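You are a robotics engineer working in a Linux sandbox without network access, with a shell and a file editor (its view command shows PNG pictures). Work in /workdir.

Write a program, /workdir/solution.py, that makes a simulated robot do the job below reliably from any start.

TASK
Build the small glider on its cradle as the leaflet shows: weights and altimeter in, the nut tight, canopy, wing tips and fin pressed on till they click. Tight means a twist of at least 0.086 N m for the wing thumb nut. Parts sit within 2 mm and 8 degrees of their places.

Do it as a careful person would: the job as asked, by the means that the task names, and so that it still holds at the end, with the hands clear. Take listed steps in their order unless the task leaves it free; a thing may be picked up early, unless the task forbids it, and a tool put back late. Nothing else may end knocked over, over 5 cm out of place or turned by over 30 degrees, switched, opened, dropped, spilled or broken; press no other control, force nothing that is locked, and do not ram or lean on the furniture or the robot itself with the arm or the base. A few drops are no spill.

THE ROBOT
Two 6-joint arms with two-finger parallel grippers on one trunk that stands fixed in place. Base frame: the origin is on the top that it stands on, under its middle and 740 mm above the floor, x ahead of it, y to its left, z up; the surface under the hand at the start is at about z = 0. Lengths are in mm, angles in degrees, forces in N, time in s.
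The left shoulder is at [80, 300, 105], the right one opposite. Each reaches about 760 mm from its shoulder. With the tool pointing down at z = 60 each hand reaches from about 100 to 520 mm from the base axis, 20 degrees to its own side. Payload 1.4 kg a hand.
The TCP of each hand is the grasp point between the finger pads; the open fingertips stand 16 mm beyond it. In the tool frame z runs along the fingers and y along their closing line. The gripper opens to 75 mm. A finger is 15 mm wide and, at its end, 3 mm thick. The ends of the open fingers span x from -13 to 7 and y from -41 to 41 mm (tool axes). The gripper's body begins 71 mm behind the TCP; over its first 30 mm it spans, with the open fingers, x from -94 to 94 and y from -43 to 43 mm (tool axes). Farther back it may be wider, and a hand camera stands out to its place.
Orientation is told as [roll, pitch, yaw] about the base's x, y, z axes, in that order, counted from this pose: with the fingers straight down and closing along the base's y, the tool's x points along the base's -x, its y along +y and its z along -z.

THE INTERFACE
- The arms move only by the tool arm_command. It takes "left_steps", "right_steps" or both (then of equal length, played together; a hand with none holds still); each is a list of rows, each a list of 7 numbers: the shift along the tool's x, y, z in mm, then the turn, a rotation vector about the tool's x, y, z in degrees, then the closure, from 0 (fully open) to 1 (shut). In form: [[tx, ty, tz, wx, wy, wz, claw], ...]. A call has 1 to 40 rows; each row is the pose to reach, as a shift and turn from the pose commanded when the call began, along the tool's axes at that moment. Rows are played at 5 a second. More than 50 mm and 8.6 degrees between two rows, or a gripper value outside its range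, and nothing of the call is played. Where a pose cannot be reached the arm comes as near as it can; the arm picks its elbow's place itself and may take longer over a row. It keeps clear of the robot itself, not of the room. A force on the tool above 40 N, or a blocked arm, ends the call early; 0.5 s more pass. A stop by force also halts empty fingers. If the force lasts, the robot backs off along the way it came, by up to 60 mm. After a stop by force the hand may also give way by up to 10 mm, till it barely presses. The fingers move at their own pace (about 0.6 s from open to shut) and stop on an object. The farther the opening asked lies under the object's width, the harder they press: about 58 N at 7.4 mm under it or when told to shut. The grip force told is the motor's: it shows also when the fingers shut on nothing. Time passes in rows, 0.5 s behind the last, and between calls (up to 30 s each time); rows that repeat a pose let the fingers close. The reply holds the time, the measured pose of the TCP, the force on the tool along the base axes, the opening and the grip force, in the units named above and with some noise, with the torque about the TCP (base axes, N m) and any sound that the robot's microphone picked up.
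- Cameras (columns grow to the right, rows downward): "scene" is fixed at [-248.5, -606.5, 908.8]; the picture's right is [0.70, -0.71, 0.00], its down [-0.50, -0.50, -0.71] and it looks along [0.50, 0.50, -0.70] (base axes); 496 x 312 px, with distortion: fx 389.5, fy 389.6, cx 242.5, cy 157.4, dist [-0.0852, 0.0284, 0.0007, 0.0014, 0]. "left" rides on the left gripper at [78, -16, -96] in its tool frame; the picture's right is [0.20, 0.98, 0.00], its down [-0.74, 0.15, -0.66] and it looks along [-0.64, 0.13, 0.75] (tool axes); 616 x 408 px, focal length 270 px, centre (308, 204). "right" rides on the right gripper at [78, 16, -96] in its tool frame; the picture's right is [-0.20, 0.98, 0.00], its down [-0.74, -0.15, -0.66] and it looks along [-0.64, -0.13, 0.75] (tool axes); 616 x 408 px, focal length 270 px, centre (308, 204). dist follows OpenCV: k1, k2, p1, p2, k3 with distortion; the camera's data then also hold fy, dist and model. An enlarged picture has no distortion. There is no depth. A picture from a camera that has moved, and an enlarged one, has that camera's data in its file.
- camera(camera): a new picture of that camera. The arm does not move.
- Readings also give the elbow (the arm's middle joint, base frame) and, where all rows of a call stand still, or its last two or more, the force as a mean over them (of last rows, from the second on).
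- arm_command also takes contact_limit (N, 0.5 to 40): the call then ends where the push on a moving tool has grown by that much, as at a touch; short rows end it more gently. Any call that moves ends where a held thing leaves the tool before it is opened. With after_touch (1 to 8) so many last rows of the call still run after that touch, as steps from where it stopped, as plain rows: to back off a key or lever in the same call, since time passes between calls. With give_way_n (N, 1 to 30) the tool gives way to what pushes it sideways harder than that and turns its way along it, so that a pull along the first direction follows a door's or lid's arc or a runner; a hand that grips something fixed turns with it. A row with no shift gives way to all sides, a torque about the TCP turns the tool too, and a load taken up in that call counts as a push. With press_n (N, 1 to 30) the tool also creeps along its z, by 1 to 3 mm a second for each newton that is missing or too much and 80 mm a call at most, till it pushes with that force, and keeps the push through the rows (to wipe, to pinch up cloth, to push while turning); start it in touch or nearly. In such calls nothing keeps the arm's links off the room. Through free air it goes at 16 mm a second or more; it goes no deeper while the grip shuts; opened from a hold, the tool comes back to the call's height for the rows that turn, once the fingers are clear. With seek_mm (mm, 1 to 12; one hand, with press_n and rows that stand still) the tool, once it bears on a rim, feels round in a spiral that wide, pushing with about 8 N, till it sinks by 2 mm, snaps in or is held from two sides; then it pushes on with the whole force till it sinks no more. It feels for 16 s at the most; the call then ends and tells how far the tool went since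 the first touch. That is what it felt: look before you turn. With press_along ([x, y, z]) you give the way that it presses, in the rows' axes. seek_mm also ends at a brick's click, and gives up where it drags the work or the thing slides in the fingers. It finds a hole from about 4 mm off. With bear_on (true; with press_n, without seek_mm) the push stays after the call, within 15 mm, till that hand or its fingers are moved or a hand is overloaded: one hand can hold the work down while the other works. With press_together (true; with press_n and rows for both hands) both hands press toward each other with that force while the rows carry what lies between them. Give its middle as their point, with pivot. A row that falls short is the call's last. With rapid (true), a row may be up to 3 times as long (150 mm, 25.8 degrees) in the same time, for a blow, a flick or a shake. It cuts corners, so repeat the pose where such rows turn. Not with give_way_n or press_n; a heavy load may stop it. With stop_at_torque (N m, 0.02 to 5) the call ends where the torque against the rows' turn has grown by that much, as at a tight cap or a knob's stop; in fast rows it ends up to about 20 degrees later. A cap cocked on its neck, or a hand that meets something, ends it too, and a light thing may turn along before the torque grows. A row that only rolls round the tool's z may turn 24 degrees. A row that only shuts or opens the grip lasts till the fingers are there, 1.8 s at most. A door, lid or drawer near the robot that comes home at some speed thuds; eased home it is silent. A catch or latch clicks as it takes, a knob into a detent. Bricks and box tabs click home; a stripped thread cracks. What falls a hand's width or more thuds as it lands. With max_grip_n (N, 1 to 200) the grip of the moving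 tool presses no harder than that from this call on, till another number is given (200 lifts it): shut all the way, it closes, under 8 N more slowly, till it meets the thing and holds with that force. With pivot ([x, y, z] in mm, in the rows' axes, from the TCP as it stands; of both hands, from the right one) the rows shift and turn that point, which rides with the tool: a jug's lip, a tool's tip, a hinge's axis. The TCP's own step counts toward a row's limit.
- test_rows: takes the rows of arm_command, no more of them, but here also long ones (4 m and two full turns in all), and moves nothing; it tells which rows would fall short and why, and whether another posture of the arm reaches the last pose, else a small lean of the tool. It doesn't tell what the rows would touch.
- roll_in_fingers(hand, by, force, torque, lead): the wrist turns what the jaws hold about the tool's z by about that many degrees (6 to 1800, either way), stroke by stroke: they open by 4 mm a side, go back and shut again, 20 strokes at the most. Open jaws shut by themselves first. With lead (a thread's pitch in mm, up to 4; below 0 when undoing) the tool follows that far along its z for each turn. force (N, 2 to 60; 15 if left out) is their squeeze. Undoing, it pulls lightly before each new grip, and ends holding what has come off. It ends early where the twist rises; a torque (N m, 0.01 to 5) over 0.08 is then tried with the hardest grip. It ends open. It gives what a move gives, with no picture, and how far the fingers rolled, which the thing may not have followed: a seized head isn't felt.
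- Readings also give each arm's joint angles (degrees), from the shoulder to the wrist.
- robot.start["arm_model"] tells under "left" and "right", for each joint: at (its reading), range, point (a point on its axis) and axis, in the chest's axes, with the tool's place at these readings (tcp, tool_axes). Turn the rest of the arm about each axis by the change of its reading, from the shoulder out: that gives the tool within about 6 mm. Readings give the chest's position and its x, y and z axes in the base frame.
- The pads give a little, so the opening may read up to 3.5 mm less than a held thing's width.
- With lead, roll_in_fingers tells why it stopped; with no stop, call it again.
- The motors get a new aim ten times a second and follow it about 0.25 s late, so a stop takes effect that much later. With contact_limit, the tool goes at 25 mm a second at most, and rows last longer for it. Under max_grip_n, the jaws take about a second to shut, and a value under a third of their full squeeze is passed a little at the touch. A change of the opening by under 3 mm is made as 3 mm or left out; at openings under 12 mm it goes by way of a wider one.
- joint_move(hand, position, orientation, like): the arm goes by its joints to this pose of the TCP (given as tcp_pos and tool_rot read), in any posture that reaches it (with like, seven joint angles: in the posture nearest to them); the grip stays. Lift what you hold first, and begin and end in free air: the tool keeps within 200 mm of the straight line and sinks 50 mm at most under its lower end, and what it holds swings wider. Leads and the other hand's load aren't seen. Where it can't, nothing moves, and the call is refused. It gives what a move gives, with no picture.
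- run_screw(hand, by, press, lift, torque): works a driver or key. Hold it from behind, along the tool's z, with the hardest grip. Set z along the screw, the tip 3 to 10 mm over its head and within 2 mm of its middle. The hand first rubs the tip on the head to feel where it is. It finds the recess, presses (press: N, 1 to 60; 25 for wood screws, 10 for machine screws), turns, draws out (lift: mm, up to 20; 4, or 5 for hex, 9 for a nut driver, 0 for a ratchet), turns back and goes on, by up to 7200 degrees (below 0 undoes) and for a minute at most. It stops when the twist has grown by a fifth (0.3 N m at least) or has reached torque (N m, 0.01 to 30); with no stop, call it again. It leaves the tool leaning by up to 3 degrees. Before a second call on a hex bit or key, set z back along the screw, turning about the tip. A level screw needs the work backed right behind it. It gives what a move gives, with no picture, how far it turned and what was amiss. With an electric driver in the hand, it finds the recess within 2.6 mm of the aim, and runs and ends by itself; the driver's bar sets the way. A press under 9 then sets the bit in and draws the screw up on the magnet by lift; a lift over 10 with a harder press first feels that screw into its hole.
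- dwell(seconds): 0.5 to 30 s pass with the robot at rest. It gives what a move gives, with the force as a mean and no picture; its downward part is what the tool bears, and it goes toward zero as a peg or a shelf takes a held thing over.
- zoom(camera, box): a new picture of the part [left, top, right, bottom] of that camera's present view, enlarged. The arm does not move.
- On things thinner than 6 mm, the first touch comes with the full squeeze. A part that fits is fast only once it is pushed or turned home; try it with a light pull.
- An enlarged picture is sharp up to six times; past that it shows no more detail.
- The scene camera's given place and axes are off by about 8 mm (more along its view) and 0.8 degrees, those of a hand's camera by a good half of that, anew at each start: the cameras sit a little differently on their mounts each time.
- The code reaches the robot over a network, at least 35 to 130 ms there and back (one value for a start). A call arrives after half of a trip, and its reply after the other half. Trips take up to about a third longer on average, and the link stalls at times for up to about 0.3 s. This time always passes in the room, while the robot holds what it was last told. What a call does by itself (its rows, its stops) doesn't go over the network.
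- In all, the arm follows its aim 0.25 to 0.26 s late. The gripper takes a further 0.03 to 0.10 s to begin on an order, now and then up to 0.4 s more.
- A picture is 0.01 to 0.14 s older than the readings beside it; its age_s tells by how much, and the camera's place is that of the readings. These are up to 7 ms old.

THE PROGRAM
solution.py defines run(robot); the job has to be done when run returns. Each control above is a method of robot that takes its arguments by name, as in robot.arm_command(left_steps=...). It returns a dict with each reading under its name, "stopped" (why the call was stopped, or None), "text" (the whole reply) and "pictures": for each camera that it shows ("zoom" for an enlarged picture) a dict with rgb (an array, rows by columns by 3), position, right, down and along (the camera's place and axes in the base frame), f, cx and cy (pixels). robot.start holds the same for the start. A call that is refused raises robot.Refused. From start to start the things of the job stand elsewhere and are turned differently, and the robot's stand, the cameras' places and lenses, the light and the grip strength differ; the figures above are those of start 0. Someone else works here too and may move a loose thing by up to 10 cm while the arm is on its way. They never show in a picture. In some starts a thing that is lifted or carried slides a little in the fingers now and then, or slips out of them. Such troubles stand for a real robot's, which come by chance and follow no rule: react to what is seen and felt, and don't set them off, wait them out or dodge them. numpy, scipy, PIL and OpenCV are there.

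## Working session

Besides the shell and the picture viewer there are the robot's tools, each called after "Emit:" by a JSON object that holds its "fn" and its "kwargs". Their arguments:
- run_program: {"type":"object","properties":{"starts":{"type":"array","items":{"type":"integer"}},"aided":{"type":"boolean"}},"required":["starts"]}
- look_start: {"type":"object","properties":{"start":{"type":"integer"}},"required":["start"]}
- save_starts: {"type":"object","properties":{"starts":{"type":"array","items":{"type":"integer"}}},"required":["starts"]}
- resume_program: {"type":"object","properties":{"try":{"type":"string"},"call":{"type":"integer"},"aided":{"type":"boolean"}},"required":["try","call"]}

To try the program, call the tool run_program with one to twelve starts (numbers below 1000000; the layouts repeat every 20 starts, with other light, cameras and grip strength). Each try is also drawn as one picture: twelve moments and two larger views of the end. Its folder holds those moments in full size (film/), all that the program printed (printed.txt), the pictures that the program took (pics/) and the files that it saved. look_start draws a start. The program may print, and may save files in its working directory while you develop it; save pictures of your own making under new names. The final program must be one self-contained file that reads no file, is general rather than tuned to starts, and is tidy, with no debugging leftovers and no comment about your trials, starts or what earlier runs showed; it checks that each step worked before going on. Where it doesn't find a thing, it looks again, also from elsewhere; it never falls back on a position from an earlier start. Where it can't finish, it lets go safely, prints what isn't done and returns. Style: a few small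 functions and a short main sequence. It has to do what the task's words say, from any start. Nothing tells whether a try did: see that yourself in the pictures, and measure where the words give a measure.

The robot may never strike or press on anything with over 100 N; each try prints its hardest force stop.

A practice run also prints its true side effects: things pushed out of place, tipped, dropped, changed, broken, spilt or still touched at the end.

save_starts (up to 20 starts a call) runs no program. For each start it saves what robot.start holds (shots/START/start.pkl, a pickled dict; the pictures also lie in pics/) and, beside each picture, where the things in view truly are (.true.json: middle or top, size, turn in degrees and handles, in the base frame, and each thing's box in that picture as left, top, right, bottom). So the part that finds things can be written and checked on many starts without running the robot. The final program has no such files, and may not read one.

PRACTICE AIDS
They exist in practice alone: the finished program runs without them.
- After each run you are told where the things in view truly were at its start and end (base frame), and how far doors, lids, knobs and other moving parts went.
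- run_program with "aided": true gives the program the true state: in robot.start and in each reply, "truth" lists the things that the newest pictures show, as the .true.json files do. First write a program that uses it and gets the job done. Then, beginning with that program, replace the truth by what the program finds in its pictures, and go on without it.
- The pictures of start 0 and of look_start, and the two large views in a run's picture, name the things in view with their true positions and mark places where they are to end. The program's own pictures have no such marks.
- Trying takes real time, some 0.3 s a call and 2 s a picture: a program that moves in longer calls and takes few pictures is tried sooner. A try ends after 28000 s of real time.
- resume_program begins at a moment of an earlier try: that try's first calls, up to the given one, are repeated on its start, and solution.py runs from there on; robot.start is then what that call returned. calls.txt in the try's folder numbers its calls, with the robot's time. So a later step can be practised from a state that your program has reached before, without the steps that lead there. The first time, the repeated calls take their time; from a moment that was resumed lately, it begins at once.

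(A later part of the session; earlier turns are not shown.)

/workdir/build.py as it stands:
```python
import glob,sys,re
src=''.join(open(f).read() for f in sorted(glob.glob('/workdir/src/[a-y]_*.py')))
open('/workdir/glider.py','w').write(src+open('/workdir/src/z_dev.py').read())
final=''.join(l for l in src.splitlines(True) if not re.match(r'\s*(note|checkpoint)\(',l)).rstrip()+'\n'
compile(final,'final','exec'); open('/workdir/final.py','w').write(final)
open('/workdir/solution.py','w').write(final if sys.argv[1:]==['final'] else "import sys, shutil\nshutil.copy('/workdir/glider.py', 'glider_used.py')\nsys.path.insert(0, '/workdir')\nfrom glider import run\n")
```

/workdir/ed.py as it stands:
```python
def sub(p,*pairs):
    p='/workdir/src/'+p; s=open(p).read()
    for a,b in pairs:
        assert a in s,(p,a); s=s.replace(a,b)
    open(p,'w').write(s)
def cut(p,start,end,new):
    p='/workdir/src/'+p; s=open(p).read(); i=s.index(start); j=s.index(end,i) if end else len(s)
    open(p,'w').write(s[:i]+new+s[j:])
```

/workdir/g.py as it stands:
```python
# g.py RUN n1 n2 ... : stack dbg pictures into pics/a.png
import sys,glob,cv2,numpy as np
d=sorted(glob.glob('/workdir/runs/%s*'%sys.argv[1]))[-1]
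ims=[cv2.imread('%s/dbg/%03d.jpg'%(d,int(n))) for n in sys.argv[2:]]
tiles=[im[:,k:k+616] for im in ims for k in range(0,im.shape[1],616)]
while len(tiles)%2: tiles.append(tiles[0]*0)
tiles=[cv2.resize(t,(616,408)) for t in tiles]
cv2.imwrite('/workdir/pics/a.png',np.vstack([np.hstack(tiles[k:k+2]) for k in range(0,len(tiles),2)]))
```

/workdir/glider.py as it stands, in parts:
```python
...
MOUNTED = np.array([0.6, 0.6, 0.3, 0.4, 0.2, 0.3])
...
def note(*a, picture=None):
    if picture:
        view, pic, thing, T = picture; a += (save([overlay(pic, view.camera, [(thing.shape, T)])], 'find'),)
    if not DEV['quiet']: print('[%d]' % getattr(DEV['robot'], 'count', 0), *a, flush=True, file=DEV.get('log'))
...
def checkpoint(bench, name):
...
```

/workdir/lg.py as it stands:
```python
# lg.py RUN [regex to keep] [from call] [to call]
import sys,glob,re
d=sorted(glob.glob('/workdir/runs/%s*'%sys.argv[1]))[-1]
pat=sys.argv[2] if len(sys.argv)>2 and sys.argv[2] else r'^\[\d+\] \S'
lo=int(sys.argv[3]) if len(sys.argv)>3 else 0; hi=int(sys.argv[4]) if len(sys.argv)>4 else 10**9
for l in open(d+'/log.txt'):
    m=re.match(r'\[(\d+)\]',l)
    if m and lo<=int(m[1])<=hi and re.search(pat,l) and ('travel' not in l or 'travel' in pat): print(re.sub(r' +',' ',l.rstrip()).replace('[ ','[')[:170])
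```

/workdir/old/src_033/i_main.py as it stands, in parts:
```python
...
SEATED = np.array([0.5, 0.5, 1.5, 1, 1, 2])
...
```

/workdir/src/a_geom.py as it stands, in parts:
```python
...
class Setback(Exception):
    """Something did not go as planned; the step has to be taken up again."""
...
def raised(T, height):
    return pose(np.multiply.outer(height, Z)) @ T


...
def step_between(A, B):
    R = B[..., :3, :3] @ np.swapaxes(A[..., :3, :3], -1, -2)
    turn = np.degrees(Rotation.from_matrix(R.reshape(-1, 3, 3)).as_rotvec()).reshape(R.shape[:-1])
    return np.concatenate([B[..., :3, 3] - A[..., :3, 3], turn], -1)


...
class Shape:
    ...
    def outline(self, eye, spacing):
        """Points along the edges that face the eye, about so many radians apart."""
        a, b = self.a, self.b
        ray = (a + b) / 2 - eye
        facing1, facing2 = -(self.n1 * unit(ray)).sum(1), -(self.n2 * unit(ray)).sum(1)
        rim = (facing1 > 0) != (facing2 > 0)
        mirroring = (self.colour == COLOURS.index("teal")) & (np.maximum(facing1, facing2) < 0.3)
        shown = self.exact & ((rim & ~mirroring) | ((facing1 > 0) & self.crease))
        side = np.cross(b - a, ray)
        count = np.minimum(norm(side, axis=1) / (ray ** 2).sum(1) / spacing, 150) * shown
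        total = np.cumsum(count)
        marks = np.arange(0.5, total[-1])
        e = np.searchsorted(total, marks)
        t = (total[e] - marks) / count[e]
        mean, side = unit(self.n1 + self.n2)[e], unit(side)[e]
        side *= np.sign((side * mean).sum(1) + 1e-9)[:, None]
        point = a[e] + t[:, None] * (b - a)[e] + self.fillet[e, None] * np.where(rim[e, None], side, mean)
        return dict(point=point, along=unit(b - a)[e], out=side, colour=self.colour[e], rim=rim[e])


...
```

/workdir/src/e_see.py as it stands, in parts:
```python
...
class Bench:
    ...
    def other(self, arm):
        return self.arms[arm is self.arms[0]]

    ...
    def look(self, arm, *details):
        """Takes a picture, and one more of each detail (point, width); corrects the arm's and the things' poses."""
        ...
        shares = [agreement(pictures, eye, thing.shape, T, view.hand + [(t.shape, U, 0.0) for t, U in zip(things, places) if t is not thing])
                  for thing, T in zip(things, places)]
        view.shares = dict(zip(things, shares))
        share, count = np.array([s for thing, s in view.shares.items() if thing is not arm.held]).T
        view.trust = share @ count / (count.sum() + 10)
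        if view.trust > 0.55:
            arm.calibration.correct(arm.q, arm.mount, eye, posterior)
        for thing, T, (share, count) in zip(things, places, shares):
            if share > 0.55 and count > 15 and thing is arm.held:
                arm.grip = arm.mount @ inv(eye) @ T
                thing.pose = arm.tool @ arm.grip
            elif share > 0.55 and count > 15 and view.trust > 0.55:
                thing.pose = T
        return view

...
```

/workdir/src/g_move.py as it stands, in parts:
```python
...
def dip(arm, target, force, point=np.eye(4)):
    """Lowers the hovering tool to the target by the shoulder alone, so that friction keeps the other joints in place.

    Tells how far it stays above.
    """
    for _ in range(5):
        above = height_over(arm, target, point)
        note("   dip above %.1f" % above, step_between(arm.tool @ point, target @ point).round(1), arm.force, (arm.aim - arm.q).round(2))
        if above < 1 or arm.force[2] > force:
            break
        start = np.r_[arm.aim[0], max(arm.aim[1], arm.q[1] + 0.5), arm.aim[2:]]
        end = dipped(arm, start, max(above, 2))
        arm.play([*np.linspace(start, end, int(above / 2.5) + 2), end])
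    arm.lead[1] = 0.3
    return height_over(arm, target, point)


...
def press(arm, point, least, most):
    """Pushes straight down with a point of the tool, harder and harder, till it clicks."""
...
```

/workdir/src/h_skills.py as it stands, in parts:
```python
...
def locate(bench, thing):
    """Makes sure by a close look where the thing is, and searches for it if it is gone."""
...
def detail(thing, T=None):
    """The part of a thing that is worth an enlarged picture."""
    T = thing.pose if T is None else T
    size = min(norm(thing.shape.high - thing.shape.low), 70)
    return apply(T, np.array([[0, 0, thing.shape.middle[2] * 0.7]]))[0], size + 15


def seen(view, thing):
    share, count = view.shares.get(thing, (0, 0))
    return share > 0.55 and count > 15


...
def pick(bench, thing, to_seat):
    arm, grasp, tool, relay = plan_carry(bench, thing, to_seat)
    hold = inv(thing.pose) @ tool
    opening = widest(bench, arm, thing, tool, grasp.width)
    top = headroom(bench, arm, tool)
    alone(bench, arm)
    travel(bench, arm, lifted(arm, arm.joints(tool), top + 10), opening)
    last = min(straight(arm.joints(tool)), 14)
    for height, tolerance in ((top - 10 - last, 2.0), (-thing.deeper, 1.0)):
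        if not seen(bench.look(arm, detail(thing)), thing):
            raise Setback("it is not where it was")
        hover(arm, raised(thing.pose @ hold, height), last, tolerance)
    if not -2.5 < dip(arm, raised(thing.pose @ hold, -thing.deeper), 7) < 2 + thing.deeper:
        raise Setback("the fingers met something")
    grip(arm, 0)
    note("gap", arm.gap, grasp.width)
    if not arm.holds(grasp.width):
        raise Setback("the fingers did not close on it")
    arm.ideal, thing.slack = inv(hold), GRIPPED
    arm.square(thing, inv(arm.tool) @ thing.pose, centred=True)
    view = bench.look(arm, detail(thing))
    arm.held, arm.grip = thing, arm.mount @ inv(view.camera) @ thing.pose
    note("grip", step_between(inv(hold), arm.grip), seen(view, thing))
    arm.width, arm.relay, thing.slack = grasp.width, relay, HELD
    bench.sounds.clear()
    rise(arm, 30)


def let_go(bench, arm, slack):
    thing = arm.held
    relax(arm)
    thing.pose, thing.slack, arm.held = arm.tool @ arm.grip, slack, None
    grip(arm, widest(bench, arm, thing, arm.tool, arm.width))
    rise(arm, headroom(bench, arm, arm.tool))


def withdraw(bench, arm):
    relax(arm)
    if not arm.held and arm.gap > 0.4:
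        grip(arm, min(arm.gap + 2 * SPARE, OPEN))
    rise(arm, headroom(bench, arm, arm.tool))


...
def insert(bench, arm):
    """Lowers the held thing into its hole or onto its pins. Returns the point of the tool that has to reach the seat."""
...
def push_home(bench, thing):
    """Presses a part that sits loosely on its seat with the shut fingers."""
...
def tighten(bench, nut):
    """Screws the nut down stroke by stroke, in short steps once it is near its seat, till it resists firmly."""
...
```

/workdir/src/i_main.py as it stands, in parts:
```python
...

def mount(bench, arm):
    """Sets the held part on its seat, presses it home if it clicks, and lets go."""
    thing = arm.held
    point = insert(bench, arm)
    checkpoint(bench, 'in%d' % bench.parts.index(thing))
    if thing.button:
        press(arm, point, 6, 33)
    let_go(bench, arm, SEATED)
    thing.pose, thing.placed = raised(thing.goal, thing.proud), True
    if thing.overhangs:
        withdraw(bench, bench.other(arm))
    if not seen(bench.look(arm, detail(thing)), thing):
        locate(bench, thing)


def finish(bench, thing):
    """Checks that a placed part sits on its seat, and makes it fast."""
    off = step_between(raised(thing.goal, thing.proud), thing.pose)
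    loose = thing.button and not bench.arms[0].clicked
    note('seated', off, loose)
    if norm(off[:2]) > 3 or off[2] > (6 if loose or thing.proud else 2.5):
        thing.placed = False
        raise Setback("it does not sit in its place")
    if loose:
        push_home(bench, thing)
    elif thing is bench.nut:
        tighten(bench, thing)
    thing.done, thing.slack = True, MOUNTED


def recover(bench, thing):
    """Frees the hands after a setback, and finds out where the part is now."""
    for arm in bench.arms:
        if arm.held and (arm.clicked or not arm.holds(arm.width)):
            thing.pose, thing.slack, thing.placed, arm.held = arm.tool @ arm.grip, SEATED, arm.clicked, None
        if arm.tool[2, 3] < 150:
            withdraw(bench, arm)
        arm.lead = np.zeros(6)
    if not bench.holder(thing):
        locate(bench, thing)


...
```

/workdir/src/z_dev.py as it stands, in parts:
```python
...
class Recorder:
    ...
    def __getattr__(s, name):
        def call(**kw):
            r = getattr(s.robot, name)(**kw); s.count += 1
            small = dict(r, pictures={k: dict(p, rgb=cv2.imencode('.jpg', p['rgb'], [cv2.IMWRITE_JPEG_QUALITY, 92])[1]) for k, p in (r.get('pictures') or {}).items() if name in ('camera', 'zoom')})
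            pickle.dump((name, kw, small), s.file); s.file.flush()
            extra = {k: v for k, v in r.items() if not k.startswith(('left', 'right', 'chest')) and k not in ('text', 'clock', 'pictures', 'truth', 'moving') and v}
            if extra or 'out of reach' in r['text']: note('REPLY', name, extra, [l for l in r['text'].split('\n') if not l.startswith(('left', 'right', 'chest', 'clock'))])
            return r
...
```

View /workdir/pics/b.png

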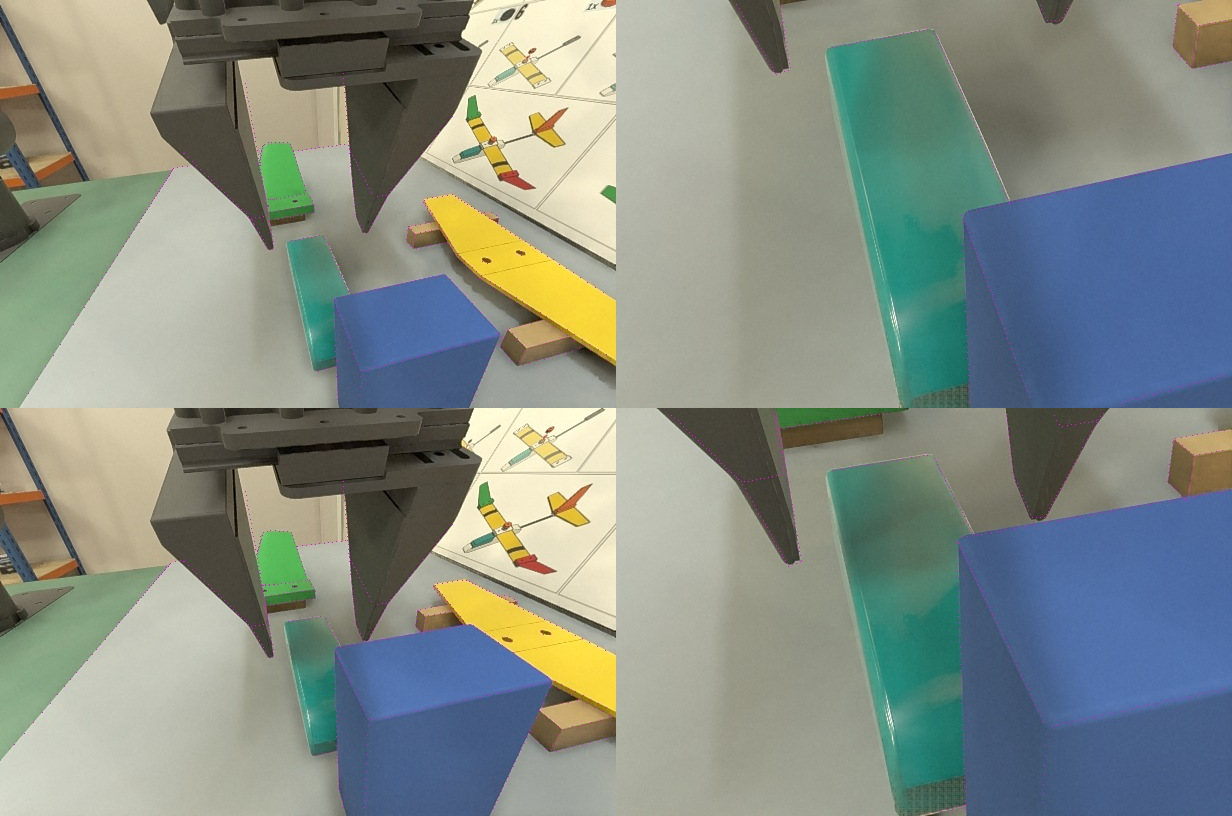

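View /workdir/pics/a.png

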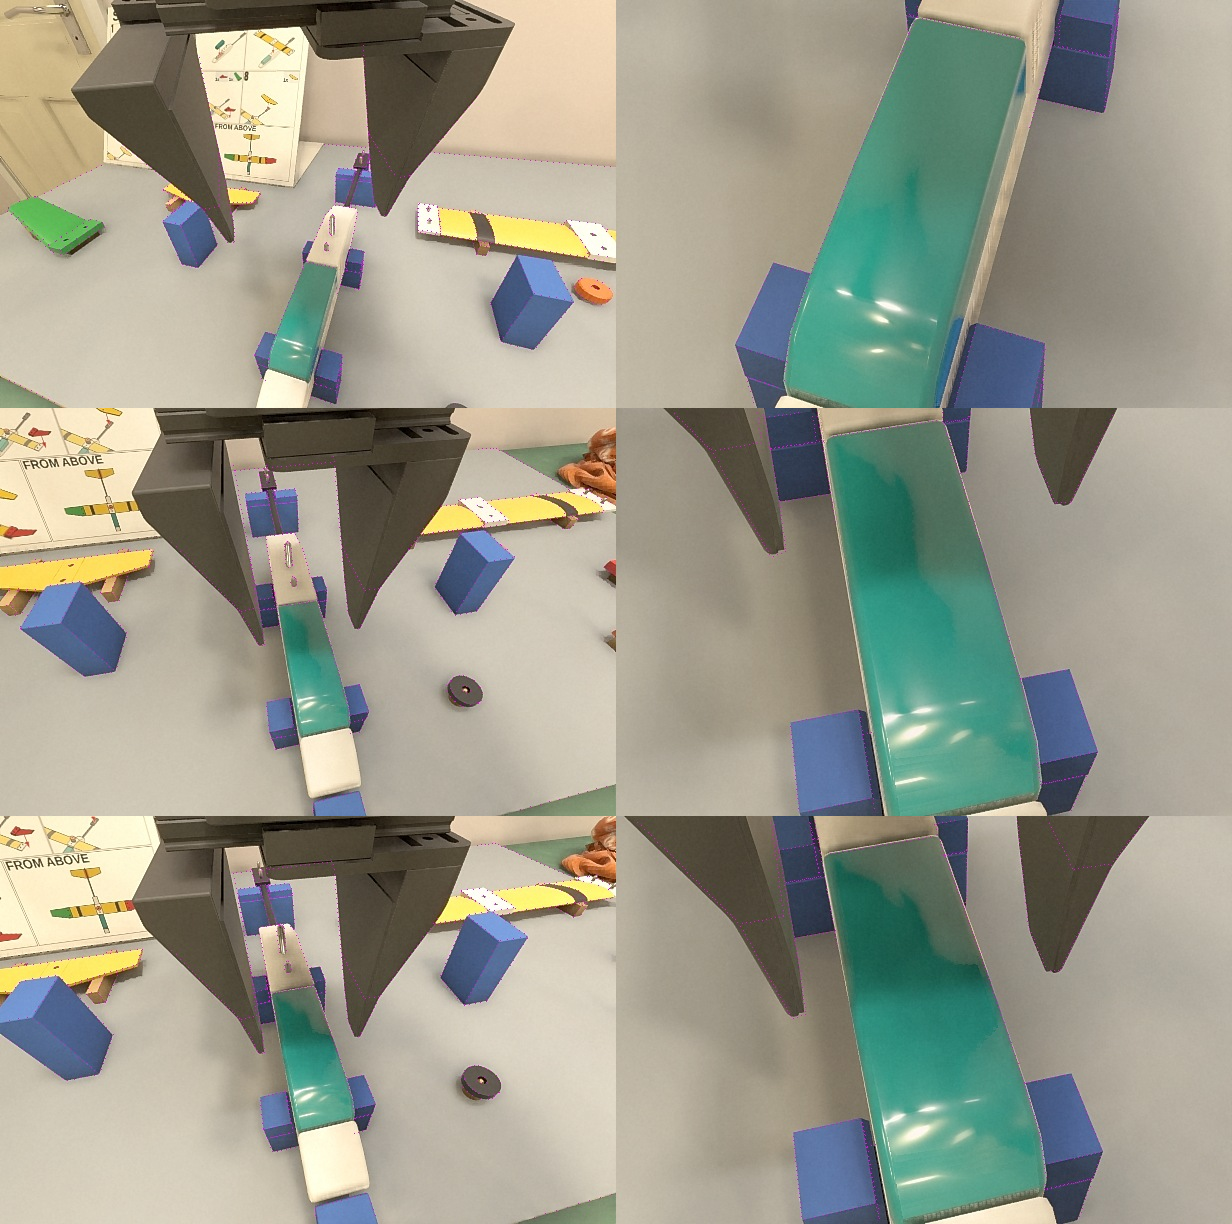

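```bash
cd /workdir && cat > e.py <<'EOF'
from ed import *
sub('a_geom.py',("np.maximum(facing1, facing2) < 0.3)","np.maximum(facing1, facing2) < 0.5)"))
sub('h_skills.py',("return share > 0.55 and count > 15","return share > 0.5 and count > 15"),
 ("if not -2.5 < dip(","if not -3.5 < dip("))
sub('e_see.py',("if share > 0.55 and count > 15 and thing is arm.held","if share > 0.5 and count > 15 and thing is arm.held"),
 ("elif share > 0.55 and count > 15","elif share > 0.5 and count > 15"))
sub('g_move.py',("    for _ in range(5):\n        above = height_over","    for gain in (1, 0.8, 0.8, 1, 1):\n        above = height_over"),
 ("max(above, 2))","max(gain * above, 2))"))
cut('i_main.py','def mount','def recover','''def mount(bench, arm):
    """Sets the held part on its seat, presses it home if it clicks, and lets go."""
    thing = arm.held
    point = insert(bench, arm)
    checkpoint(bench, 'in%d' % bench.parts.index(thing))
    if thing.button:
        press(arm, point, 6, 33)
    let_go(bench, arm, SEATED)
    thing.pose, thing.placed = raised(thing.goal, thing.proud), True
    if thing.overhangs:
        withdraw(bench, bench.other(arm))
    if not seen(bench.look(arm, detail(thing)), thing) and not arm.clicked:
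        locate(bench, thing)


def finish(bench, thing):
    """Checks that a placed part sits on its seat, and makes it fast."""
    off = step_between(raised(thing.goal, thing.proud), thing.pose)
    note('seated', off, bench.arms[0].clicked)
    if not (thing.button and bench.arms[0].clicked):
        if norm(off[:2]) > 3 or off[2] > (7 if thing.button else 4):
            thing.placed = False
            raise Setback("it does not sit in its place")
        if thing.button:
            push_home(bench, thing)
        elif thing is bench.nut:
            tighten(bench, thing)
    thing.pose, thing.slack, thing.done = thing.goal, MOUNTED, True


''')
EOF
python e.py && python build.py
```

```text
(no output)
```

Emit:
{"fn": "run_program", "kwargs": {"starts": [61,70]}}

```text
start 61: the program ran to its end; ended at 1330 s after 832 calls; force stops 0; side effects: none; picture: runs/038_start61/film.png
truly, at the start (base frame, mm): altimeter middle [359.0, 30.0, 22.0], turned -78.0 degrees; yellow wing middle [493.0, -365.0, 29.0], turned -90.0 degrees; black wing washer middle [278.0, -210.0, 22.0], turned -90.0 degrees; tailplane middle [473.0, 120.0, 25.0], turned -90.0 degrees; teal canopy middle [359.0, 130.0, 20.0], turned 0.0 degrees; wing thumb nut middle [424.0, -289.0, 16.0], turned 114.0 degrees; green wing tip middle [348.0, 272.0, 38.0], turned -90.0 degrees; red wing tip middle [348.0, -487.0, 38.0], turned -90.0 degrees; orange fin middle [281.0, -370.0, 53.0], turned -90.0 degrees; white fuselage middle [413.0, -100.0, 65.0], turned -90.0 degrees; small glider leaflet middle [639.0, 215.0, 142.0], turned -90.0 degrees; glider rigging board middle [473.0, -70.0, 37.0], turned -90.0 degrees; red terry cloth middle [327.0, -697.0,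 20.0], its own corners [[317.0, -671.0, 3.0], [431.0, -672.0, 3.0], [440.0, -700.0, 3.0], [245.0, -630.0, 3.0]], 26% lying open; orange t-shirt middle [572.0, -690.0, 35.0], its own corners (two of the hem, then the upper outer ends) [[491.0, -685.0, 2.0], [567.0, -667.0, 1.0], [588.0, -788.0, 1.0], [511.0, -617.0, 3.0]], the middle of its top edge [664.0, -743.0, 2.0], 17% lying open
truly, at the end (base frame, mm): yellow wing middle [374.0, -100.0, 80.0], turned -90.0 degrees; black wing washer middle [380.0, -100.0, 84.0], turned -150.0 degrees; tailplane middle [304.0, 5.0, 54.0], turned 148.0 degrees; teal canopy middle [301.0, -100.0, 63.0], turned -90.0 degrees; wing thumb nut middle [380.0, -100.0, 93.0], turned -179.0 degrees; green wing tip middle [372.0, 110.0, 97.0], turned -89.0 degrees; red wing tip middle [375.0, -310.0, 97.0], turned -90.0 degrees; orange fin middle [281.0, -370.0, 53.0], turned -90.0 degrees; white fuselage middle [414.0, -100.0, 65.0], turned -90.0 degrees; glider rigging board middle [473.0, -70.0, 37.0], turned -90.0 degrees; small glider leaflet middle [639.0, 215.0, 142.0], turned -90.0 degrees
tailplane: it does not go in
tailplane: the arm fell short
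tailplane: it found no way there; nothing moved
tailplane: it found no way there; nothing moved
tailplane: it found no way there; nothing moved
tailplane: it found no way there; nothing moved
giving up on the tailplane
right hand: it did not stay where it was put down
Not done: tailplane, fin
real 1709 s, cpu 60 s

start 70: the program ran to its end; ended at 1025 s after 657 calls; force stops 1, the hardest at 40 N; side effects: rig green tip is still touched; picture: runs/038_start70/film.png
truly, at the start (base frame, mm): brass nose weight middle [150.0, -105.0, 13.0], turned -72.0 degrees; brass nose weight middle [213.0, -53.0, 22.0], turned -14.0 degrees; altimeter middle [410.0, 77.0, 22.0], turned -55.0 degrees; yellow wing middle [493.0, -415.0, 29.0], turned -90.0 degrees; black wing washer middle [278.0, -260.0, 22.0], turned -90.0 degrees; tailplane middle [473.0, 70.0, 25.0], turned -90.0 degrees; teal canopy middle [280.0, 64.0, 20.0], turned 165.0 degrees; green wing tip middle [348.0, 222.0, 38.0], turned -90.0 degrees; red wing tip middle [348.0, -537.0, 38.0], turned -90.0 degrees; orange fin middle [281.0, -420.0, 53.0], turned -90.0 degrees; small glider leaflet middle [639.0, 165.0, 142.0], turned -90.0 degrees; red terry cloth middle [327.0, -747.0, 20.0], its own corners [[317.0, -721.0, 3.0], [431.0, -722.0, 3.0], [440.0, -750.0, 3.0], [245.0, -680.0, 3.0]], 26% lying open; white fuselage middle [413.0, -150.0, 65.0], turned -90.0 degrees; yellow polishing cloth middle [83.0, -899.0, 24.0], its own corners [[163.0, -875.0, 3.0], [142.0, -949.0, 10.0], [102.0, -955.0, 1.0], [57.0, -816.0, 2.0]], 22% lying open; grey sock middle [261.0, -920.0, 29.0], its own corners (two of the hem, then the upper outer ends) [[235.0, -956.0, 5.0], [290.0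, -904.0, 9.0], [248.0, -885.0, 10.0], [293.0, -879.0, 10.0]], the middle of its top edge [259.0, -959.0, 35.0], 21% lying open; glider rigging board middle [473.0, -120.0, 37.0], turned -90.0 degrees
truly, at the end (base frame, mm): yellow wing middle [380.0, -150.0, 81.0], turned -90.0 degrees; black wing washer middle [386.0, -150.0, 86.0], turned -151.0 degrees; tailplane middle [473.0, 70.0, 25.0], turned -90.0 degrees; teal canopy middle [307.0, -150.0, 63.0], turned -90.0 degrees; wing thumb nut middle [386.0, -150.0, 95.0], turned 130.0 degrees; green wing tip middle [290.0, -17.0, 139.0], turned -71.0 degrees; red wing tip middle [348.0, -536.0, 38.0], turned -90.0 degrees; orange fin middle [281.0, -420.0, 53.0], turned -90.0 degrees; white fuselage middle [420.0, -150.0, 67.0], turned -90.0 degrees; glider rigging board middle [473.0, -120.0, 37.0], turned -90.0 degrees; small glider leaflet middle [639.0, 165.0, 142.0], turned -90.0 degrees
canopy: stopped in row 4 (left hand): the arm was blocked; the commanded pose is now the measured one
canopy: stopped in row 4 (left hand): the force on the tool passed its limit at 40 N (the readings are from after the stop); the commanded pose is now the measured one
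green wing tip: it does not go in
green wing tip: the arm fell short
green wing tip: it found no way there; nothing moved
green wing tip: it found no way there; nothing moved
green wing tip: it found no way there; nothing moved
green wing tip: it found no way there; nothing moved
giving up on the green wing tip
left hand: it found no way there; nothing moved
right hand: it found no way there; nothing moved
Not done: green wing tip, red wing tip, tailplane, fin
real 1184 s, cpu 46 s
```

```bash
cd /workdir; python lg.py 038_start61 '' 150 | grep -v "CHECKPOINT\|^.... find\|seat \[" | cut -c1-160 | head -100
```

```text
[178] insert [-0.63 -0.13 5.72 0.24 0.01 -0.36]
[183] seated [0.04 -0. 0.18 0.06 -0.08 0.33] False
[183] plan canopy 0.9 0.1 0.6 0.1 0.0 0
[197] gap 27.1 27.5
[199] grip [0.33 -0.12 -0.22 -0.03 0.08 0.1 ] True
[207] second opinion -1.2 3 0.94 0.04 119.0 #57
[236] insert [-0.04 -0.18 1.63 -0.46 -0.3 0.33]
[241] REPLY arm_command {'heard': 'snap'} ['heard: snap']
[246] seated [-0.09 -0.4 -0.31 -0.03 -0.15 0.59] True
[246] plan nut 5.8 0.6 0.0 0.6 0.0 1
[262] gap 22.4 24
[264] grip [0.64 0.01 -0.93 -0.02 -0.07 -0.23] True
[275] plan wing 0.7 0.0 0.0 0.7 0.7 0
[287] gap 57.4 58
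[289] grip [0.33 -0.03 -0.22 -0.05 -0.02 -0.04] True
[296] second opinion 0.4 3 0.61 0.14 365.0 #73
[316] insert [1.58 0.72 20.89 0.1 -0.43 0.06]
[322] second opinion 0.6 2 0.59 0.12 373.0 #79
[333] insert [0.19 -0.03 1.21 -0.32 0.4 -0.05]
[338] seated [0.34 0.39 -0.58 -0.06 0.51 -0.08] False
[338] plan washer 0.8 0.0 0.0 0.8 0.8 0
[349] gap 20.8 22
[351] grip [0.03 0.06 0.61 0.05 0.03 -0.14] True
[358] second opinion 0.4 3 1.0 0.18 38.0 #88
[371] insert [-0.17 -0.19 0.71 0.1 0.59 -0.08]
[376] seated [-0.02 0.11 -1.04 -0.17 -0.32 0.04] False
[376] plan nut 0.6 0.6 0.0 0.0 0.0 0
[390] gap 22.4 24
[392] grip [-1.09 -0.02 -1.3 0.04 -0.04 0. ] True
[399] second opinion -0.2 2 1.0 0.01 13.0 #98
[414] insert [-0.3 -0.35 4.54 -0.85 0.31 -0.07]
[419] seated [-0.64 -0.09 0.64 -0.39 -0.45 1.53] False
[419] stroke right 31 [[39. 16. 90. 70. 89. -106.]
[426] level 5.328180257242508 [-0.2 0.21 5.33 -0.48 -0.16 2.5 ] [0.23 -0.45 86.52 0.69 0.05 -0.01]
[430] turned 0.065 22.4 [-0.3 0.5 3.7] [-0.08, 0.0, 0.05] [-0.13 0.61 1.05 0.09 0.99 0.45] [-0.6 -1. -1.2 -0.4 -0.1 0.3]
[436] level 5.121887479199586 [-0.07 0.06 5.12 -0.41 -0.15 2.6 ] [0.48 -0.4 86.54 0.63 0.07 0.02]
[439] turned 0.068 22.8 [2.8 1.2 5.2] [0.01, -0.03, 0.03] [-0.12 0.51 0.95 0.15 1.24 0.6 ] [-1.1 -0.3 -1.9 -0.2 0.1 0.5]
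[445] level 4.812361829570818 [0.06 -0.08 4.81 -0.51 -0.34 3.04] [0.67 -0.24 86.55 0.56 0.09 0.11]
[448] turned 0.057 22.4 [2.1 0.8 4.4] [-0.02, -0.08, 0.02] [-0.15 0.45 1.14 0.01 1.25 0.53] [-1. -0. -1.5 -0.2 0.1 0.4]
[454] level 4.284501613099238 [0.09 -0.04 4.28 -0.52 -0.4 2.89] [0.73 -0.31 86.54 0.56 0.1 0.11]
[457] turned 0.092 22.8 [2.2 1.4 6.3] [0.0, 0.17, 0.09] [-0.1 0.42 1.16 -0.24 1.25 0.54] [-1.5 -0.8 -1.6 -0.4 0.3 0.4]
[463] level 4.00598306512083 [0.12 -0.17 4.01 -0.52 -0.49 3.67] [0.67 -0.14 86.54 0.48 0.1 0.14]
[466] turned 0.06 22.4 [0.4 0.7 4.6] [-0.04, 0.05, 0.05] [-0.09 0.56 0.9 0.04 1.33 0.4 ] [-1.5 -0.6 -1.9 -0.2 0.2 0.2]
[472] level 3.437656167304283 [0.19 -0.23 3.44 -0.58 -0.54 3.88] [0.62 0.04 86.53 0.42 0.09 0.2 ]
[475] turned 0.071 22.8 [2.5 2.1 5. ] [-0.01, 0.13, 0.04] [0.01 0.78 0.66 0.21 1.1 0.59] [-1.4 -1.7 -1.7 -0.3 0. 0.3]
[481] level 3.133591156806986 [0.2 -0.24 3.13 -0.6 -0.65 4.38] [0.43 -0.05 86.53 0.41 0.1 0.14]
[485] turned 0.067 22.4 [2.8 1.1 6.2] [-0.1, 0.17, 0.07] [-0.1 0.81 0.71 0.16 1.35 0.36] [-1.7 -0.1 -1.1 -0. 0. 0.2]
[491] level 2.5542672366161554 [0.22 -0.24 2.55 -0.67 -0.69 4.43] [0.19 -0.06 86.51 0.42 0.09 0.1 ]
[494] turned 0.119 22.8 [1.4 0.3 4.7] [-0.02, -0.18, 0.07] [-0.05 0.43 1.14 -0.27 1.08 0.97] [-1.6 -1. -1.6 -0.4 0.2 0.7]
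[500] level 2.136945417521858 [0.31 -0.32 2.14 -0.67 -0.78 5.44] [-0.13 -0.04 86.49 0.39 0.06 0.13]
[502] turned 0.026 22.8 [-1.9 -2.5 3.9] [-0.03, -0.05, 0.01] [-0.11 1.93 -0.15 0.26 -0.81 0.24] [-1.6 0.1 -1.8 0.1 0.4 -0.1]
[503] turned 0.083 22.8 [-1.4 -1.4 2. ] [-0.07, 0.17, 0.09] [-0.42 1.87 -0.2 -0.1 -1.09 0.44] [-0.4 -0.3 -1.8 -0.1 0.2 0.1]
[504] turned 0.057 22.8 [-3.1 -2.4 3. ] [-0.01, -0.02, 0.03] [-0.49 1.91 -0.38 -0.34 -1.03 0.48] [-0.3 -0.2 -2.2 -0.1 0.1 0.2]
[505] turned 0.079 22.8 [-2. -1.7 2.5] [-0.03, -0.09, 0.07] [-0.41 1.74 -0.14 -0.83 -0.66 0.5 ] [0.1 -0.5 -2. -0.2 0.2 0.2]
[506] turned 0.038 22.8 [2.8 1.1 6.6] [0.0, 0.15, 0.05] [-0.4 1.61 0.14 -1.17 -0.41 0.15] [0.4 -0.6 -1.5 -0.3 0.2 -0.2]
[507] turned 0.059 22.8 [1.4 1.6 5.2] [0.03, -0.11, 0.06] [-0.46 0.46 0.91 -1.43 -0.03 0.33] [0.1 -0.6 -1.5 -0.3 0. 0. ]
[508] turned 0.05 22.8 [0.4 -1. 4.9] [-0.03, 0.1, 0.06] [-0.47 0.68 0.58 -1.04 0.29 0.23] [-0.4 -1.1 -1.7 -0.3 -0.1 -0. ]
[509] turned 0.041 22.8 [3.1 2.1 6.3] [-0.06, 0.16, 0.02] [-0.31 0.87 0.36 -0.52 0.87 0.35] [-0.5 -1.6 -1.7 -0.1 -0.1 -0.1]
[510] turned 0.078 22.8 [-1. 0.5 3.1] [0.02, 0.02, 0.07] [-0.43 0.53 0.85 -0.52 0.99 0.5 ] [-0.9 -1.3 -1.9 -0.3 0.2 0.2]
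[511] turned 0.093 22.8 [2.3 1.2 5.7] [-0.1, 0.15, 0.06] [0.04 0.66 0.74 0.17 1.25 0.73] [-1.3 -0.8 -1.9 -0.1 0.1 0.4]
[517] level 1.5232719077811652 [0.26 -0.28 1.52 -0.75 -0.72 5.53] [-0.17 -0.01 86.47 0.39 0.07 0.13]
[519] turned 0.044 22.8 [-2. -2. 4.2] [-0.09, 0.19, 0.03] [-0.04 1.93 -0.08 0.32 -0.72 0.33] [-1. 0.3 -1.6 0.3 0.4 -0.1]
[520] turned 0.06 22.8 [-2.4 -1.2 2.5] [0.03, -0.06, 0.03] [-0.25 1.98 -0.32 -0.05 -0.88 0.52] [-0.4 -0.8 -1.9 0.2 0.3 0. ]
[521] turned 0.041 22.8 [-1.9 -1.2 3.1] [0.05, 0.14, 0.01] [-0.39 1.92 -0.32 -0.46 -0.98 0.41] [-0.3 -0.7 -1.8 -0.1 0.2 0. ]
[522] turned 0.018 22.8 [-4.5 -1.8 1.8] [0.05, -0.13, 0.03] [-0.5 1.8 -0.19 -0.9 -0.76 0.03] [-0.8 -0.3 -1.8 -0.3 0.2 -0.2]
[523] turned 0.077 22.8 [0. 0. 5.3] [0.06, 0.07, 0.05] [-0.47 1.62 0.14 -1.39 -0.41 0.6 ] [-0.3 -0.9 -1.3 -0.4 0.3 0.3]
[524] turned 0.163 22.8 [3.1 2.7 6.9] [0.05, 0.18, 0.14] [-0.44 0.67 0.72 -1.42 0.08 1.07] [-0.4 -1.4 -0.9 -0.1 0. 0.8]
[525] turned 0.232 22.8 [2.8 0.4 4.7] [0.02, 0.03, 0.23] [-0.48 0.45 1.02 -1.34 0.55 1.34] [-0.4 -1. -1.2 -0.1 0.1 1.1]
[528] plan green wing tip 0.6 0.0 0.2 0.4 0.4 0
[541] gap 55.4 56
[543] grip [0.38 0.16 -2.86 0.3 -0.17 0.78] True
[550] second opinion 1.4 2 0.52 0.13 194.0 #119
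[563] insert [-0.34 0.97 3. 0.25 -0.31 -0.12]
[578] seated [0. -0.98 1.67 -4.81 -0.25 0.07] False
[594] REPLY arm_command {'heard': 'snap'} ['heard: snap']
[598] plan red wing tip 0.4 0.0 0.0 0.4 0.4 0
[609] gap 55.1 56
[611] grip [0.84 -0.02 0.29 0.41 0.24 -0.76] True
[618] second opinion 0.4 3 0.94 0.15 157.0 #130
[636] insert [-0.02 -0.07 1.31 -0.5 -0.76 0.09]
[641] REPLY arm_command {'heard': 'snap'} ['heard: snap']
[646] seated [-0.1 0.45 0.92 0.18 -1.17 -0.11] True
[646] plan tailplane 5.4 0.5 2.6 2.4 0.7 0
[660] gap 47.2 48
[662] grip [-0.52 -0.08 -6.04 0.18 -0.3 -0.06] True
[669] second opinion -1.9 4 1.0 0.36 232.0 #141
[699] insert [-0.34 0.16 6.38 0.48 -0.15 -0.2 ]
[704] second opinion -1.4 6 1.0 0.11 124.0 #149
[726] insert [-0.27 0.37 6.47 0.51 -0.06 -0.11]
[731] second opinion -1.2 5 1.0 0.1 123.0 #155
[763] insert [-0.07 1.15 6.4 -0.07 0.15 -0.12]
[768] second opinion -1.6 5 1.0 0.09 124.0 #162
[796] insert [-0.18 0.21 6.28 0.46 -0.08 -0.04]
[797] SETBACK tailplane it does not go in
[802] REPLY arm_command {} []
[803] SETBACK tailplane the arm fell short
[805] REPLY arm_command {} []
[805] SETBACK tailplane it found no way there; nothing moved
[807] REPLY arm_command {} []
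[807] SETBACK tailplane it found no way there; nothing moved
```

```bash
cd /workdir && python lg.py 038_start70 '' 130 | grep -v "CHECKPOINT\|^.... find\|seat \[\|turned" | cut -c1-160 | head -70
```

```text
[135] second opinion -0.8 3 1.0 0.12 72.0 #48
[142] insert [0.08 -0.37 4.56 -0.09 0.5 -0.12]
[147] seated [0.09 -0.14 0.32 0.36 0.2 -0.31] False
[147] plan canopy 1.3 0.3 0.6 0.4 0.0 0
[158] gap 27.3 27.5
[160] grip [-0.07 0.4 -0.07 -0.05 -0.06 -0.13] True
[188] insert [0.05 0.85 4.14 -0.03 0.51 -0.21]
[198] REPLY arm_command {'stopped': 'stopped in row 4 (left hand): the arm was blocked; the commanded pose is now the measured one', 'stops so far': 1, 'stopped
[199] REPLY joint_move {'stops so far': 1} ['stops so far: 1']
[199] SETBACK canopy stopped in row 4 (left hand): the arm was blocked; the commanded pose is now the measured one
[200] REPLY arm_command {'stops so far': 1} ['stops so far: 1']
[201] REPLY arm_command {'stops so far': 1} ['stops so far: 1']
[202] REPLY arm_command {'stops so far': 1} ['stops so far: 1']
[205] REPLY arm_command {'stops so far': 1} ['stops so far: 1']
[206] REPLY arm_command {'stops so far': 1} ['stops so far: 1']
[207] REPLY arm_command {'stops so far': 1} ['stops so far: 1']
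[208] REPLY arm_command {'stops so far': 1} ['stops so far: 1']
[211] REPLY arm_command {'stops so far': 1} ['stops so far: 1']
[214] REPLY arm_command {'stops so far': 1} ['stops so far: 1']
[217] REPLY arm_command {'stops so far': 1} ['stops so far: 1']
[218] REPLY arm_command {'stops so far': 1} ['stops so far: 1']
[219] REPLY arm_command {'stops so far': 1} ['stops so far: 1']
[220] REPLY arm_command {'stops so far': 1} ['stops so far: 1']
[221] REPLY arm_command {'stops so far': 1} ['stops so far: 1']
[222] REPLY arm_command {'stops so far': 1} ['stops so far: 1']
[224] insert [0.08 -0.2 5. 0.09 0.48 -0.4 ]
[225] REPLY arm_command {'stops so far': 1} ['stops so far: 1']
[228] REPLY arm_command {'stops so far': 1} ['stops so far: 1']
[229] REPLY arm_command {'stops so far': 1} ['stops so far: 1']
[230] REPLY arm_command {'stops so far': 1} ['stops so far: 1']
[231] REPLY arm_command {'stops so far': 1} ['stops so far: 1']
[234] REPLY arm_command {'stops so far': 1} ['stops so far: 1']
[235] REPLY arm_command {'stops so far': 1} ['stops so far: 1']
[236] REPLY arm_command {'stops so far': 1} ['stops so far: 1']
[237] REPLY arm_command {'stops so far': 1} ['stops so far: 1']
[240] REPLY arm_command {'stops so far': 1} ['stops so far: 1']
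[241] REPLY arm_command {'stops so far': 1} ['stops so far: 1']
[242] REPLY arm_command {'stops so far': 1} ['stops so far: 1']
[243] REPLY arm_command {'stops so far': 1} ['stops so far: 1']
[244] REPLY arm_command {'stops so far': 1} ['stops so far: 1']
[245] REPLY arm_command {'stops so far': 1} ['stops so far: 1']
[246] REPLY arm_command {'stops so far': 1} ['stops so far: 1']
[247] REPLY arm_command {'stops so far': 1} ['stops so far: 1']
[248] REPLY arm_command {'stops so far': 1} ['stops so far: 1']
[249] REPLY arm_command {'stops so far': 1} ['stops so far: 1']
[251] insert [-0.06 0.52 5.25 0.01 0.34 -0.14]
[252] REPLY arm_command {'stops so far': 1} ['stops so far: 1']
[255] REPLY arm_command {'stops so far': 1} ['stops so far: 1']
[256] REPLY arm_command {'stops so far': 1} ['stops so far: 1']
[257] REPLY arm_command {'stops so far': 1} ['stops so far: 1']
[260] REPLY arm_command {'stops so far': 1} ['stops so far: 1']
[261] REPLY arm_command {'stops so far': 1} ['stops so far: 1']
[262] REPLY arm_command {'stops so far': 1} ['stops so far: 1']
[263] REPLY arm_command {'stops so far': 1} ['stops so far: 1']
[264] REPLY arm_command {'stops so far': 1} ['stops so far: 1']
[267] REPLY arm_command {'stops so far': 1} ['stops so far: 1']
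[268] REPLY arm_command {'stops so far': 1} ['stops so far: 1']
[269] REPLY arm_command {'stops so far': 1} ['stops so far: 1']
[270] REPLY arm_command {'stops so far': 1} ['stops so far: 1']
[271] REPLY arm_command {'stops so far': 1} ['stops so far: 1']
[272] REPLY arm_command {'stops so far': 1} ['stops so far: 1']
[273] REPLY arm_command {'stops so far': 1} ['stops so far: 1']
[274] REPLY arm_command {'stops so far': 1} ['stops so far: 1']
[275] REPLY arm_command {'stops so far': 1} ['stops so far: 1']
[276] REPLY arm_command {'stops so far': 1} ['stops so far: 1']
[277] REPLY arm_command {'stops so far': 1} ['stops so far: 1']
[278] REPLY arm_command {'stops so far': 1} ['stops so far: 1']
[280] insert [-1.75 -1.4 2.02 -0.17 0.79 0.44]
[281] REPLY arm_command {'stops so far': 1} ['stops so far: 1']
[282] REPLY arm_command {'stops so far': 1} ['stops so far: 1']
```

```bash
cd /workdir && sed -i "s/'truth', 'moving')/'truth', 'moving', 'stops so far')/" src/z_dev.py && sed -i "s/if m and lo/if m and 'stops so far: ' not in l[-22:] and lo/" lg.py && python lg.py 038_start70 '.' 178 200 | cut -c1-140; python lg.py 038_start70 '' 280 | grep -v "CHECKPOINT\|^.... find\|seat \[\|turned" | cut -c1-120 | head -50; python g.py 038_start70 56 57 58
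```

```text
[178] dip above -0.6 [0.4 -0.4 0.6 -0.2 -0.2 -0.1] [0.2 1.7 -0.4] [-0.05 0.81 -0.32 0.24 -0.24 0.03]
[178] sink above 18.4 push 0.0 [3.4 -0.4 -18.4 -0.2 -0.2 -0.1] [0.2 1.7 -0.4] [-0.05 0.81 -0.32 0.24 -0.24 0.03]
[179] sink above 9.9 push 0.0 [-0. 0.4 -9.9 -0.1 0.2 -0. ] [-0.4 -4.9 1.2] [0.02 0.11 -0.04 0.14 0.01 0.05]
[180] sink above 5.0 push 0.0 [-0.3 -0.3 -5. -0.1 0.1 -0. ] [-0.3 -3.9 3.3] [-0.07 0.27 0.54 -0.58 -0.11 -0.03]
[181] sink above 4.6 push 0.0 [0.7 -1. -4.6 -0.3 0.3 -0.1] [-0.8 -2.8 3.3] [0.12 0.32 0.91 -1.23 0.18 0.2 ]
[182] sink above 3.7 push 2.5 [0.9 -1. -3.7 -0.1 0.1 0.2] [-0.1 -0.5 4.6] [0.02 1.52 0.35 0.18 1.36 -0.13]
[183] sink above 2.0 push 5.0 [1.4 -1.1 -2. -0.1 -0.2 0.2] [-0.8 5. 3.8] [-0.04 2.39 0.75 0.7 2.49 -0.22]
[184] sink above 3.0 push 4.0 [1.7 -0.8 -3. 0. -0.1 0.1] [-0.6 0.5 5.6] [0.05 2.03 0.93 0.19 2.01 0.03]
[185] sink above 1.7 push 6.5 [2.3 -0.6 -1.7 0. -0.4 0.1] [1.3 -1.6 8. ] [0. 2.8 1.39 0.72 3.17 -0.05]
[186] sink above 0.7 push 9.0 [4.3 -0.2 -0.7 -0.1 -0.7 0.4] [-0.7 2.9 9.6] [0.13 3.61 1.88 1.09 4.29 -0.12]
[188] look #58 l trust 0.89 [2.7 0.6 3.3 0.1 -0.5 0.2] canop:1.00/126 grip [0. -0. 0. -0. -0.2 0. ]
[188] insert [0.05 0.85 4.14 -0.03 0.51 -0.21]
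[188] CHECKPOINT in3
[189] press 6 [-0.1 0.3 6.8] [-112.42 0.37 56.75]
[190] press 9 [0.9 -0.6 10.5] [-113.19 0.19 55.58]
[191] press 12 [0.3 0.3 12.7] [-113.96 0.03 54.96]
[192] press 15 [-0.2 1.9 14.4] [-114.68 0.38 53.43]
[193] press 18 [0.6 -0.6 19.3] [-116.23 0.08 52.5 ]
[194] press 21 [-0.3 1.1 21.2] [-117.23 0.23 50.95]
[195] press 24 [0.1 -0.4 24.4] [-118.19 0.71 49.14]
[196] press 27 [0.5 -1.3 26. ] [-119.18 0.87 46.99]
[197] press 30 [0.1 -1.2 28.3] [-119.97 0.96 42.39]
[198] REPLY arm_command {'stopped': 'stopped in row 4 (left hand): the arm was blocked; the commanded pose is now the measured one', 'stops 
[199] SETBACK canopy stopped in row 4 (left hand): the arm was blocked; the commanded pose is now the measured one
[280] insert [-1.75 -1.4 2.02 -0.17 0.79 0.44]
[289] REPLY arm_command {'stopped': 'stopped in row 4 (left hand): the force on the tool passed its limit at 40 N (the r
[290] REPLY joint_move {'stops so far': '2, the hardest at 40 N'} ['stops so far: 2, the hardest at 40 N']
[290] SETBACK canopy stopped in row 4 (left hand): the force on the tool passed its limit at 40 N (the readings are from
[291] REPLY arm_command {'stops so far': '2, the hardest at 40 N'} ['stops so far: 2, the hardest at 40 N']
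[292] REPLY arm_command {'stops so far': '2, the hardest at 40 N'} ['stops so far: 2, the hardest at 40 N']
[293] REPLY arm_command {'stops so far': '2, the hardest at 40 N'} ['stops so far: 2, the hardest at 40 N']
[294] REPLY arm_command {'stops so far': '2, the hardest at 40 N'} ['stops so far: 2, the hardest at 40 N']
[295] REPLY arm_command {'stops so far': '2, the hardest at 40 N'} ['stops so far: 2, the hardest at 40 N']
[296] REPLY arm_command {'stops so far': '2, the hardest at 40 N'} ['stops so far: 2, the hardest at 40 N']
[298] seated [1.53 -0.02 0.55 0.83 -0.12 -0.18] True
[298] plan wing 0.8 0.1 0.0 0.7 0.7 0
[299] REPLY arm_command {'stops so far': '2, the hardest at 40 N'} ['stops so far: 2, the hardest at 40 N']
[302] REPLY arm_command {'stops so far': '2, the hardest at 40 N'} ['stops so far: 2, the hardest at 40 N']
[303] REPLY arm_command {'stops so far': '2, the hardest at 40 N'} ['stops so far: 2, the hardest at 40 N']
[306] REPLY arm_command {'stops so far': '2, the hardest at 40 N'} ['stops so far: 2, the hardest at 40 N']
[307] REPLY arm_command {'stops so far': '2, the hardest at 40 N'} ['stops so far: 2, the hardest at 40 N']
[308] REPLY arm_command {'stops so far': '2, the hardest at 40 N'} ['stops so far: 2, the hardest at 40 N']
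[309] REPLY arm_command {'stops so far': '2, the hardest at 40 N'} ['stops so far: 2, the hardest at 40 N']
[310] REPLY arm_command {'stops so far': '2, the hardest at 40 N'} ['stops so far: 2, the hardest at 40 N']
[310] gap 57.5 58
[312] grip [-0.09 -0.16 -2.73 0.12 0.07 0.05] True
[313] REPLY arm_command {'stops so far': '2, the hardest at 40 N'} ['stops so far: 2, the hardest at 40 N']
[314] REPLY arm_command {'stops so far': '2, the hardest at 40 N'} ['stops so far: 2, the hardest at 40 N']
[317] REPLY arm_command {'stops so far': '2, the hardest at 40 N'} ['stops so far: 2, the hardest at 40 N']
[319] second opinion 0.2 2 0.61 0.11 368.0 #78
[320] REPLY arm_command {'stops so far': '2, the hardest at 40 N'} ['stops so far: 2, the hardest at 40 N']
[321] REPLY arm_command {'stops so far': '2, the hardest at 40 N'} ['stops so far: 2, the hardest at 40 N']
[322] REPLY arm_command {'stops so far': '2, the hardest at 40 N'} ['stops so far: 2, the hardest at 40 N']
[323] REPLY arm_command {'stops so far': '2, the hardest at 40 N'} ['stops so far: 2, the hardest at 40 N']
[324] REPLY arm_command {'stops so far': '2, the hardest at 40 N'} ['stops so far: 2, the hardest at 40 N']
[327] REPLY arm_command {'stops so far': '2, the hardest at 40 N'} ['stops so far: 2, the hardest at 40 N']
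[328] REPLY arm_command {'stops so far': '2, the hardest at 40 N'} ['stops so far: 2, the hardest at 40 N']
[329] REPLY arm_command {'stops so far': '2, the hardest at 40 N'} ['stops so far: 2, the hardest at 40 N']
[332] REPLY arm_command {'stops so far': '2, the hardest at 40 N'} ['stops so far: 2, the hardest at 40 N']
[333] REPLY arm_command {'stops so far': '2, the hardest at 40 N'} ['stops so far: 2, the hardest at 40 N']
[334] REPLY arm_command {'stops so far': '2, the hardest at 40 N'} ['stops so far: 2, the hardest at 40 N']
[335] REPLY arm_command {'stops so far': '2, the hardest at 40 N'} ['stops so far: 2, the hardest at 40 N']
[336] REPLY arm_command {'stops so far': '2, the hardest at 40 N'} ['stops so far: 2, the hardest at 40 N']
[337] REPLY arm_command {'stops so far': '2, the hardest at 40 N'} ['stops so far: 2, the hardest at 40 N']
[338] REPLY arm_command {'stops so far': '2, the hardest at 40 N'} ['stops so far: 2, the hardest at 40 N']
[340] insert [0.01 -0.51 3.16 -0.81 0.08 -0.08]
[341] REPLY arm_command {'stops so far': '2, the hardest at 40 N'} ['stops so far: 2, the hardest at 40 N']
[342] REPLY arm_command {'stops so far': '2, the hardest at 40 N'} ['stops so far: 2, the hardest at 40 N']
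[343] REPLY arm_command {'stops so far': '2, the hardest at 40 N'} ['stops so far: 2, the hardest at 40 N']
[345] seated [-0.22 -0.16 -0.48 0.28 0.48 -0.82] False
[345] plan washer 0.8 0.0 0.0 0.8 0.8 0
[346] REPLY arm_command {'stops so far': '2, the hardest at 40 N'} ['stops so far: 2, the hardest at 40 N']
[347] REPLY arm_command {'stops so far': '2, the hardest at 40 N'} ['stops so far: 2, the hardest at 40 N']
[350] REPLY arm_command {'stops so far': '2, the hardest at 40 N'} ['stops so far: 2, the hardest at 40 N']
```

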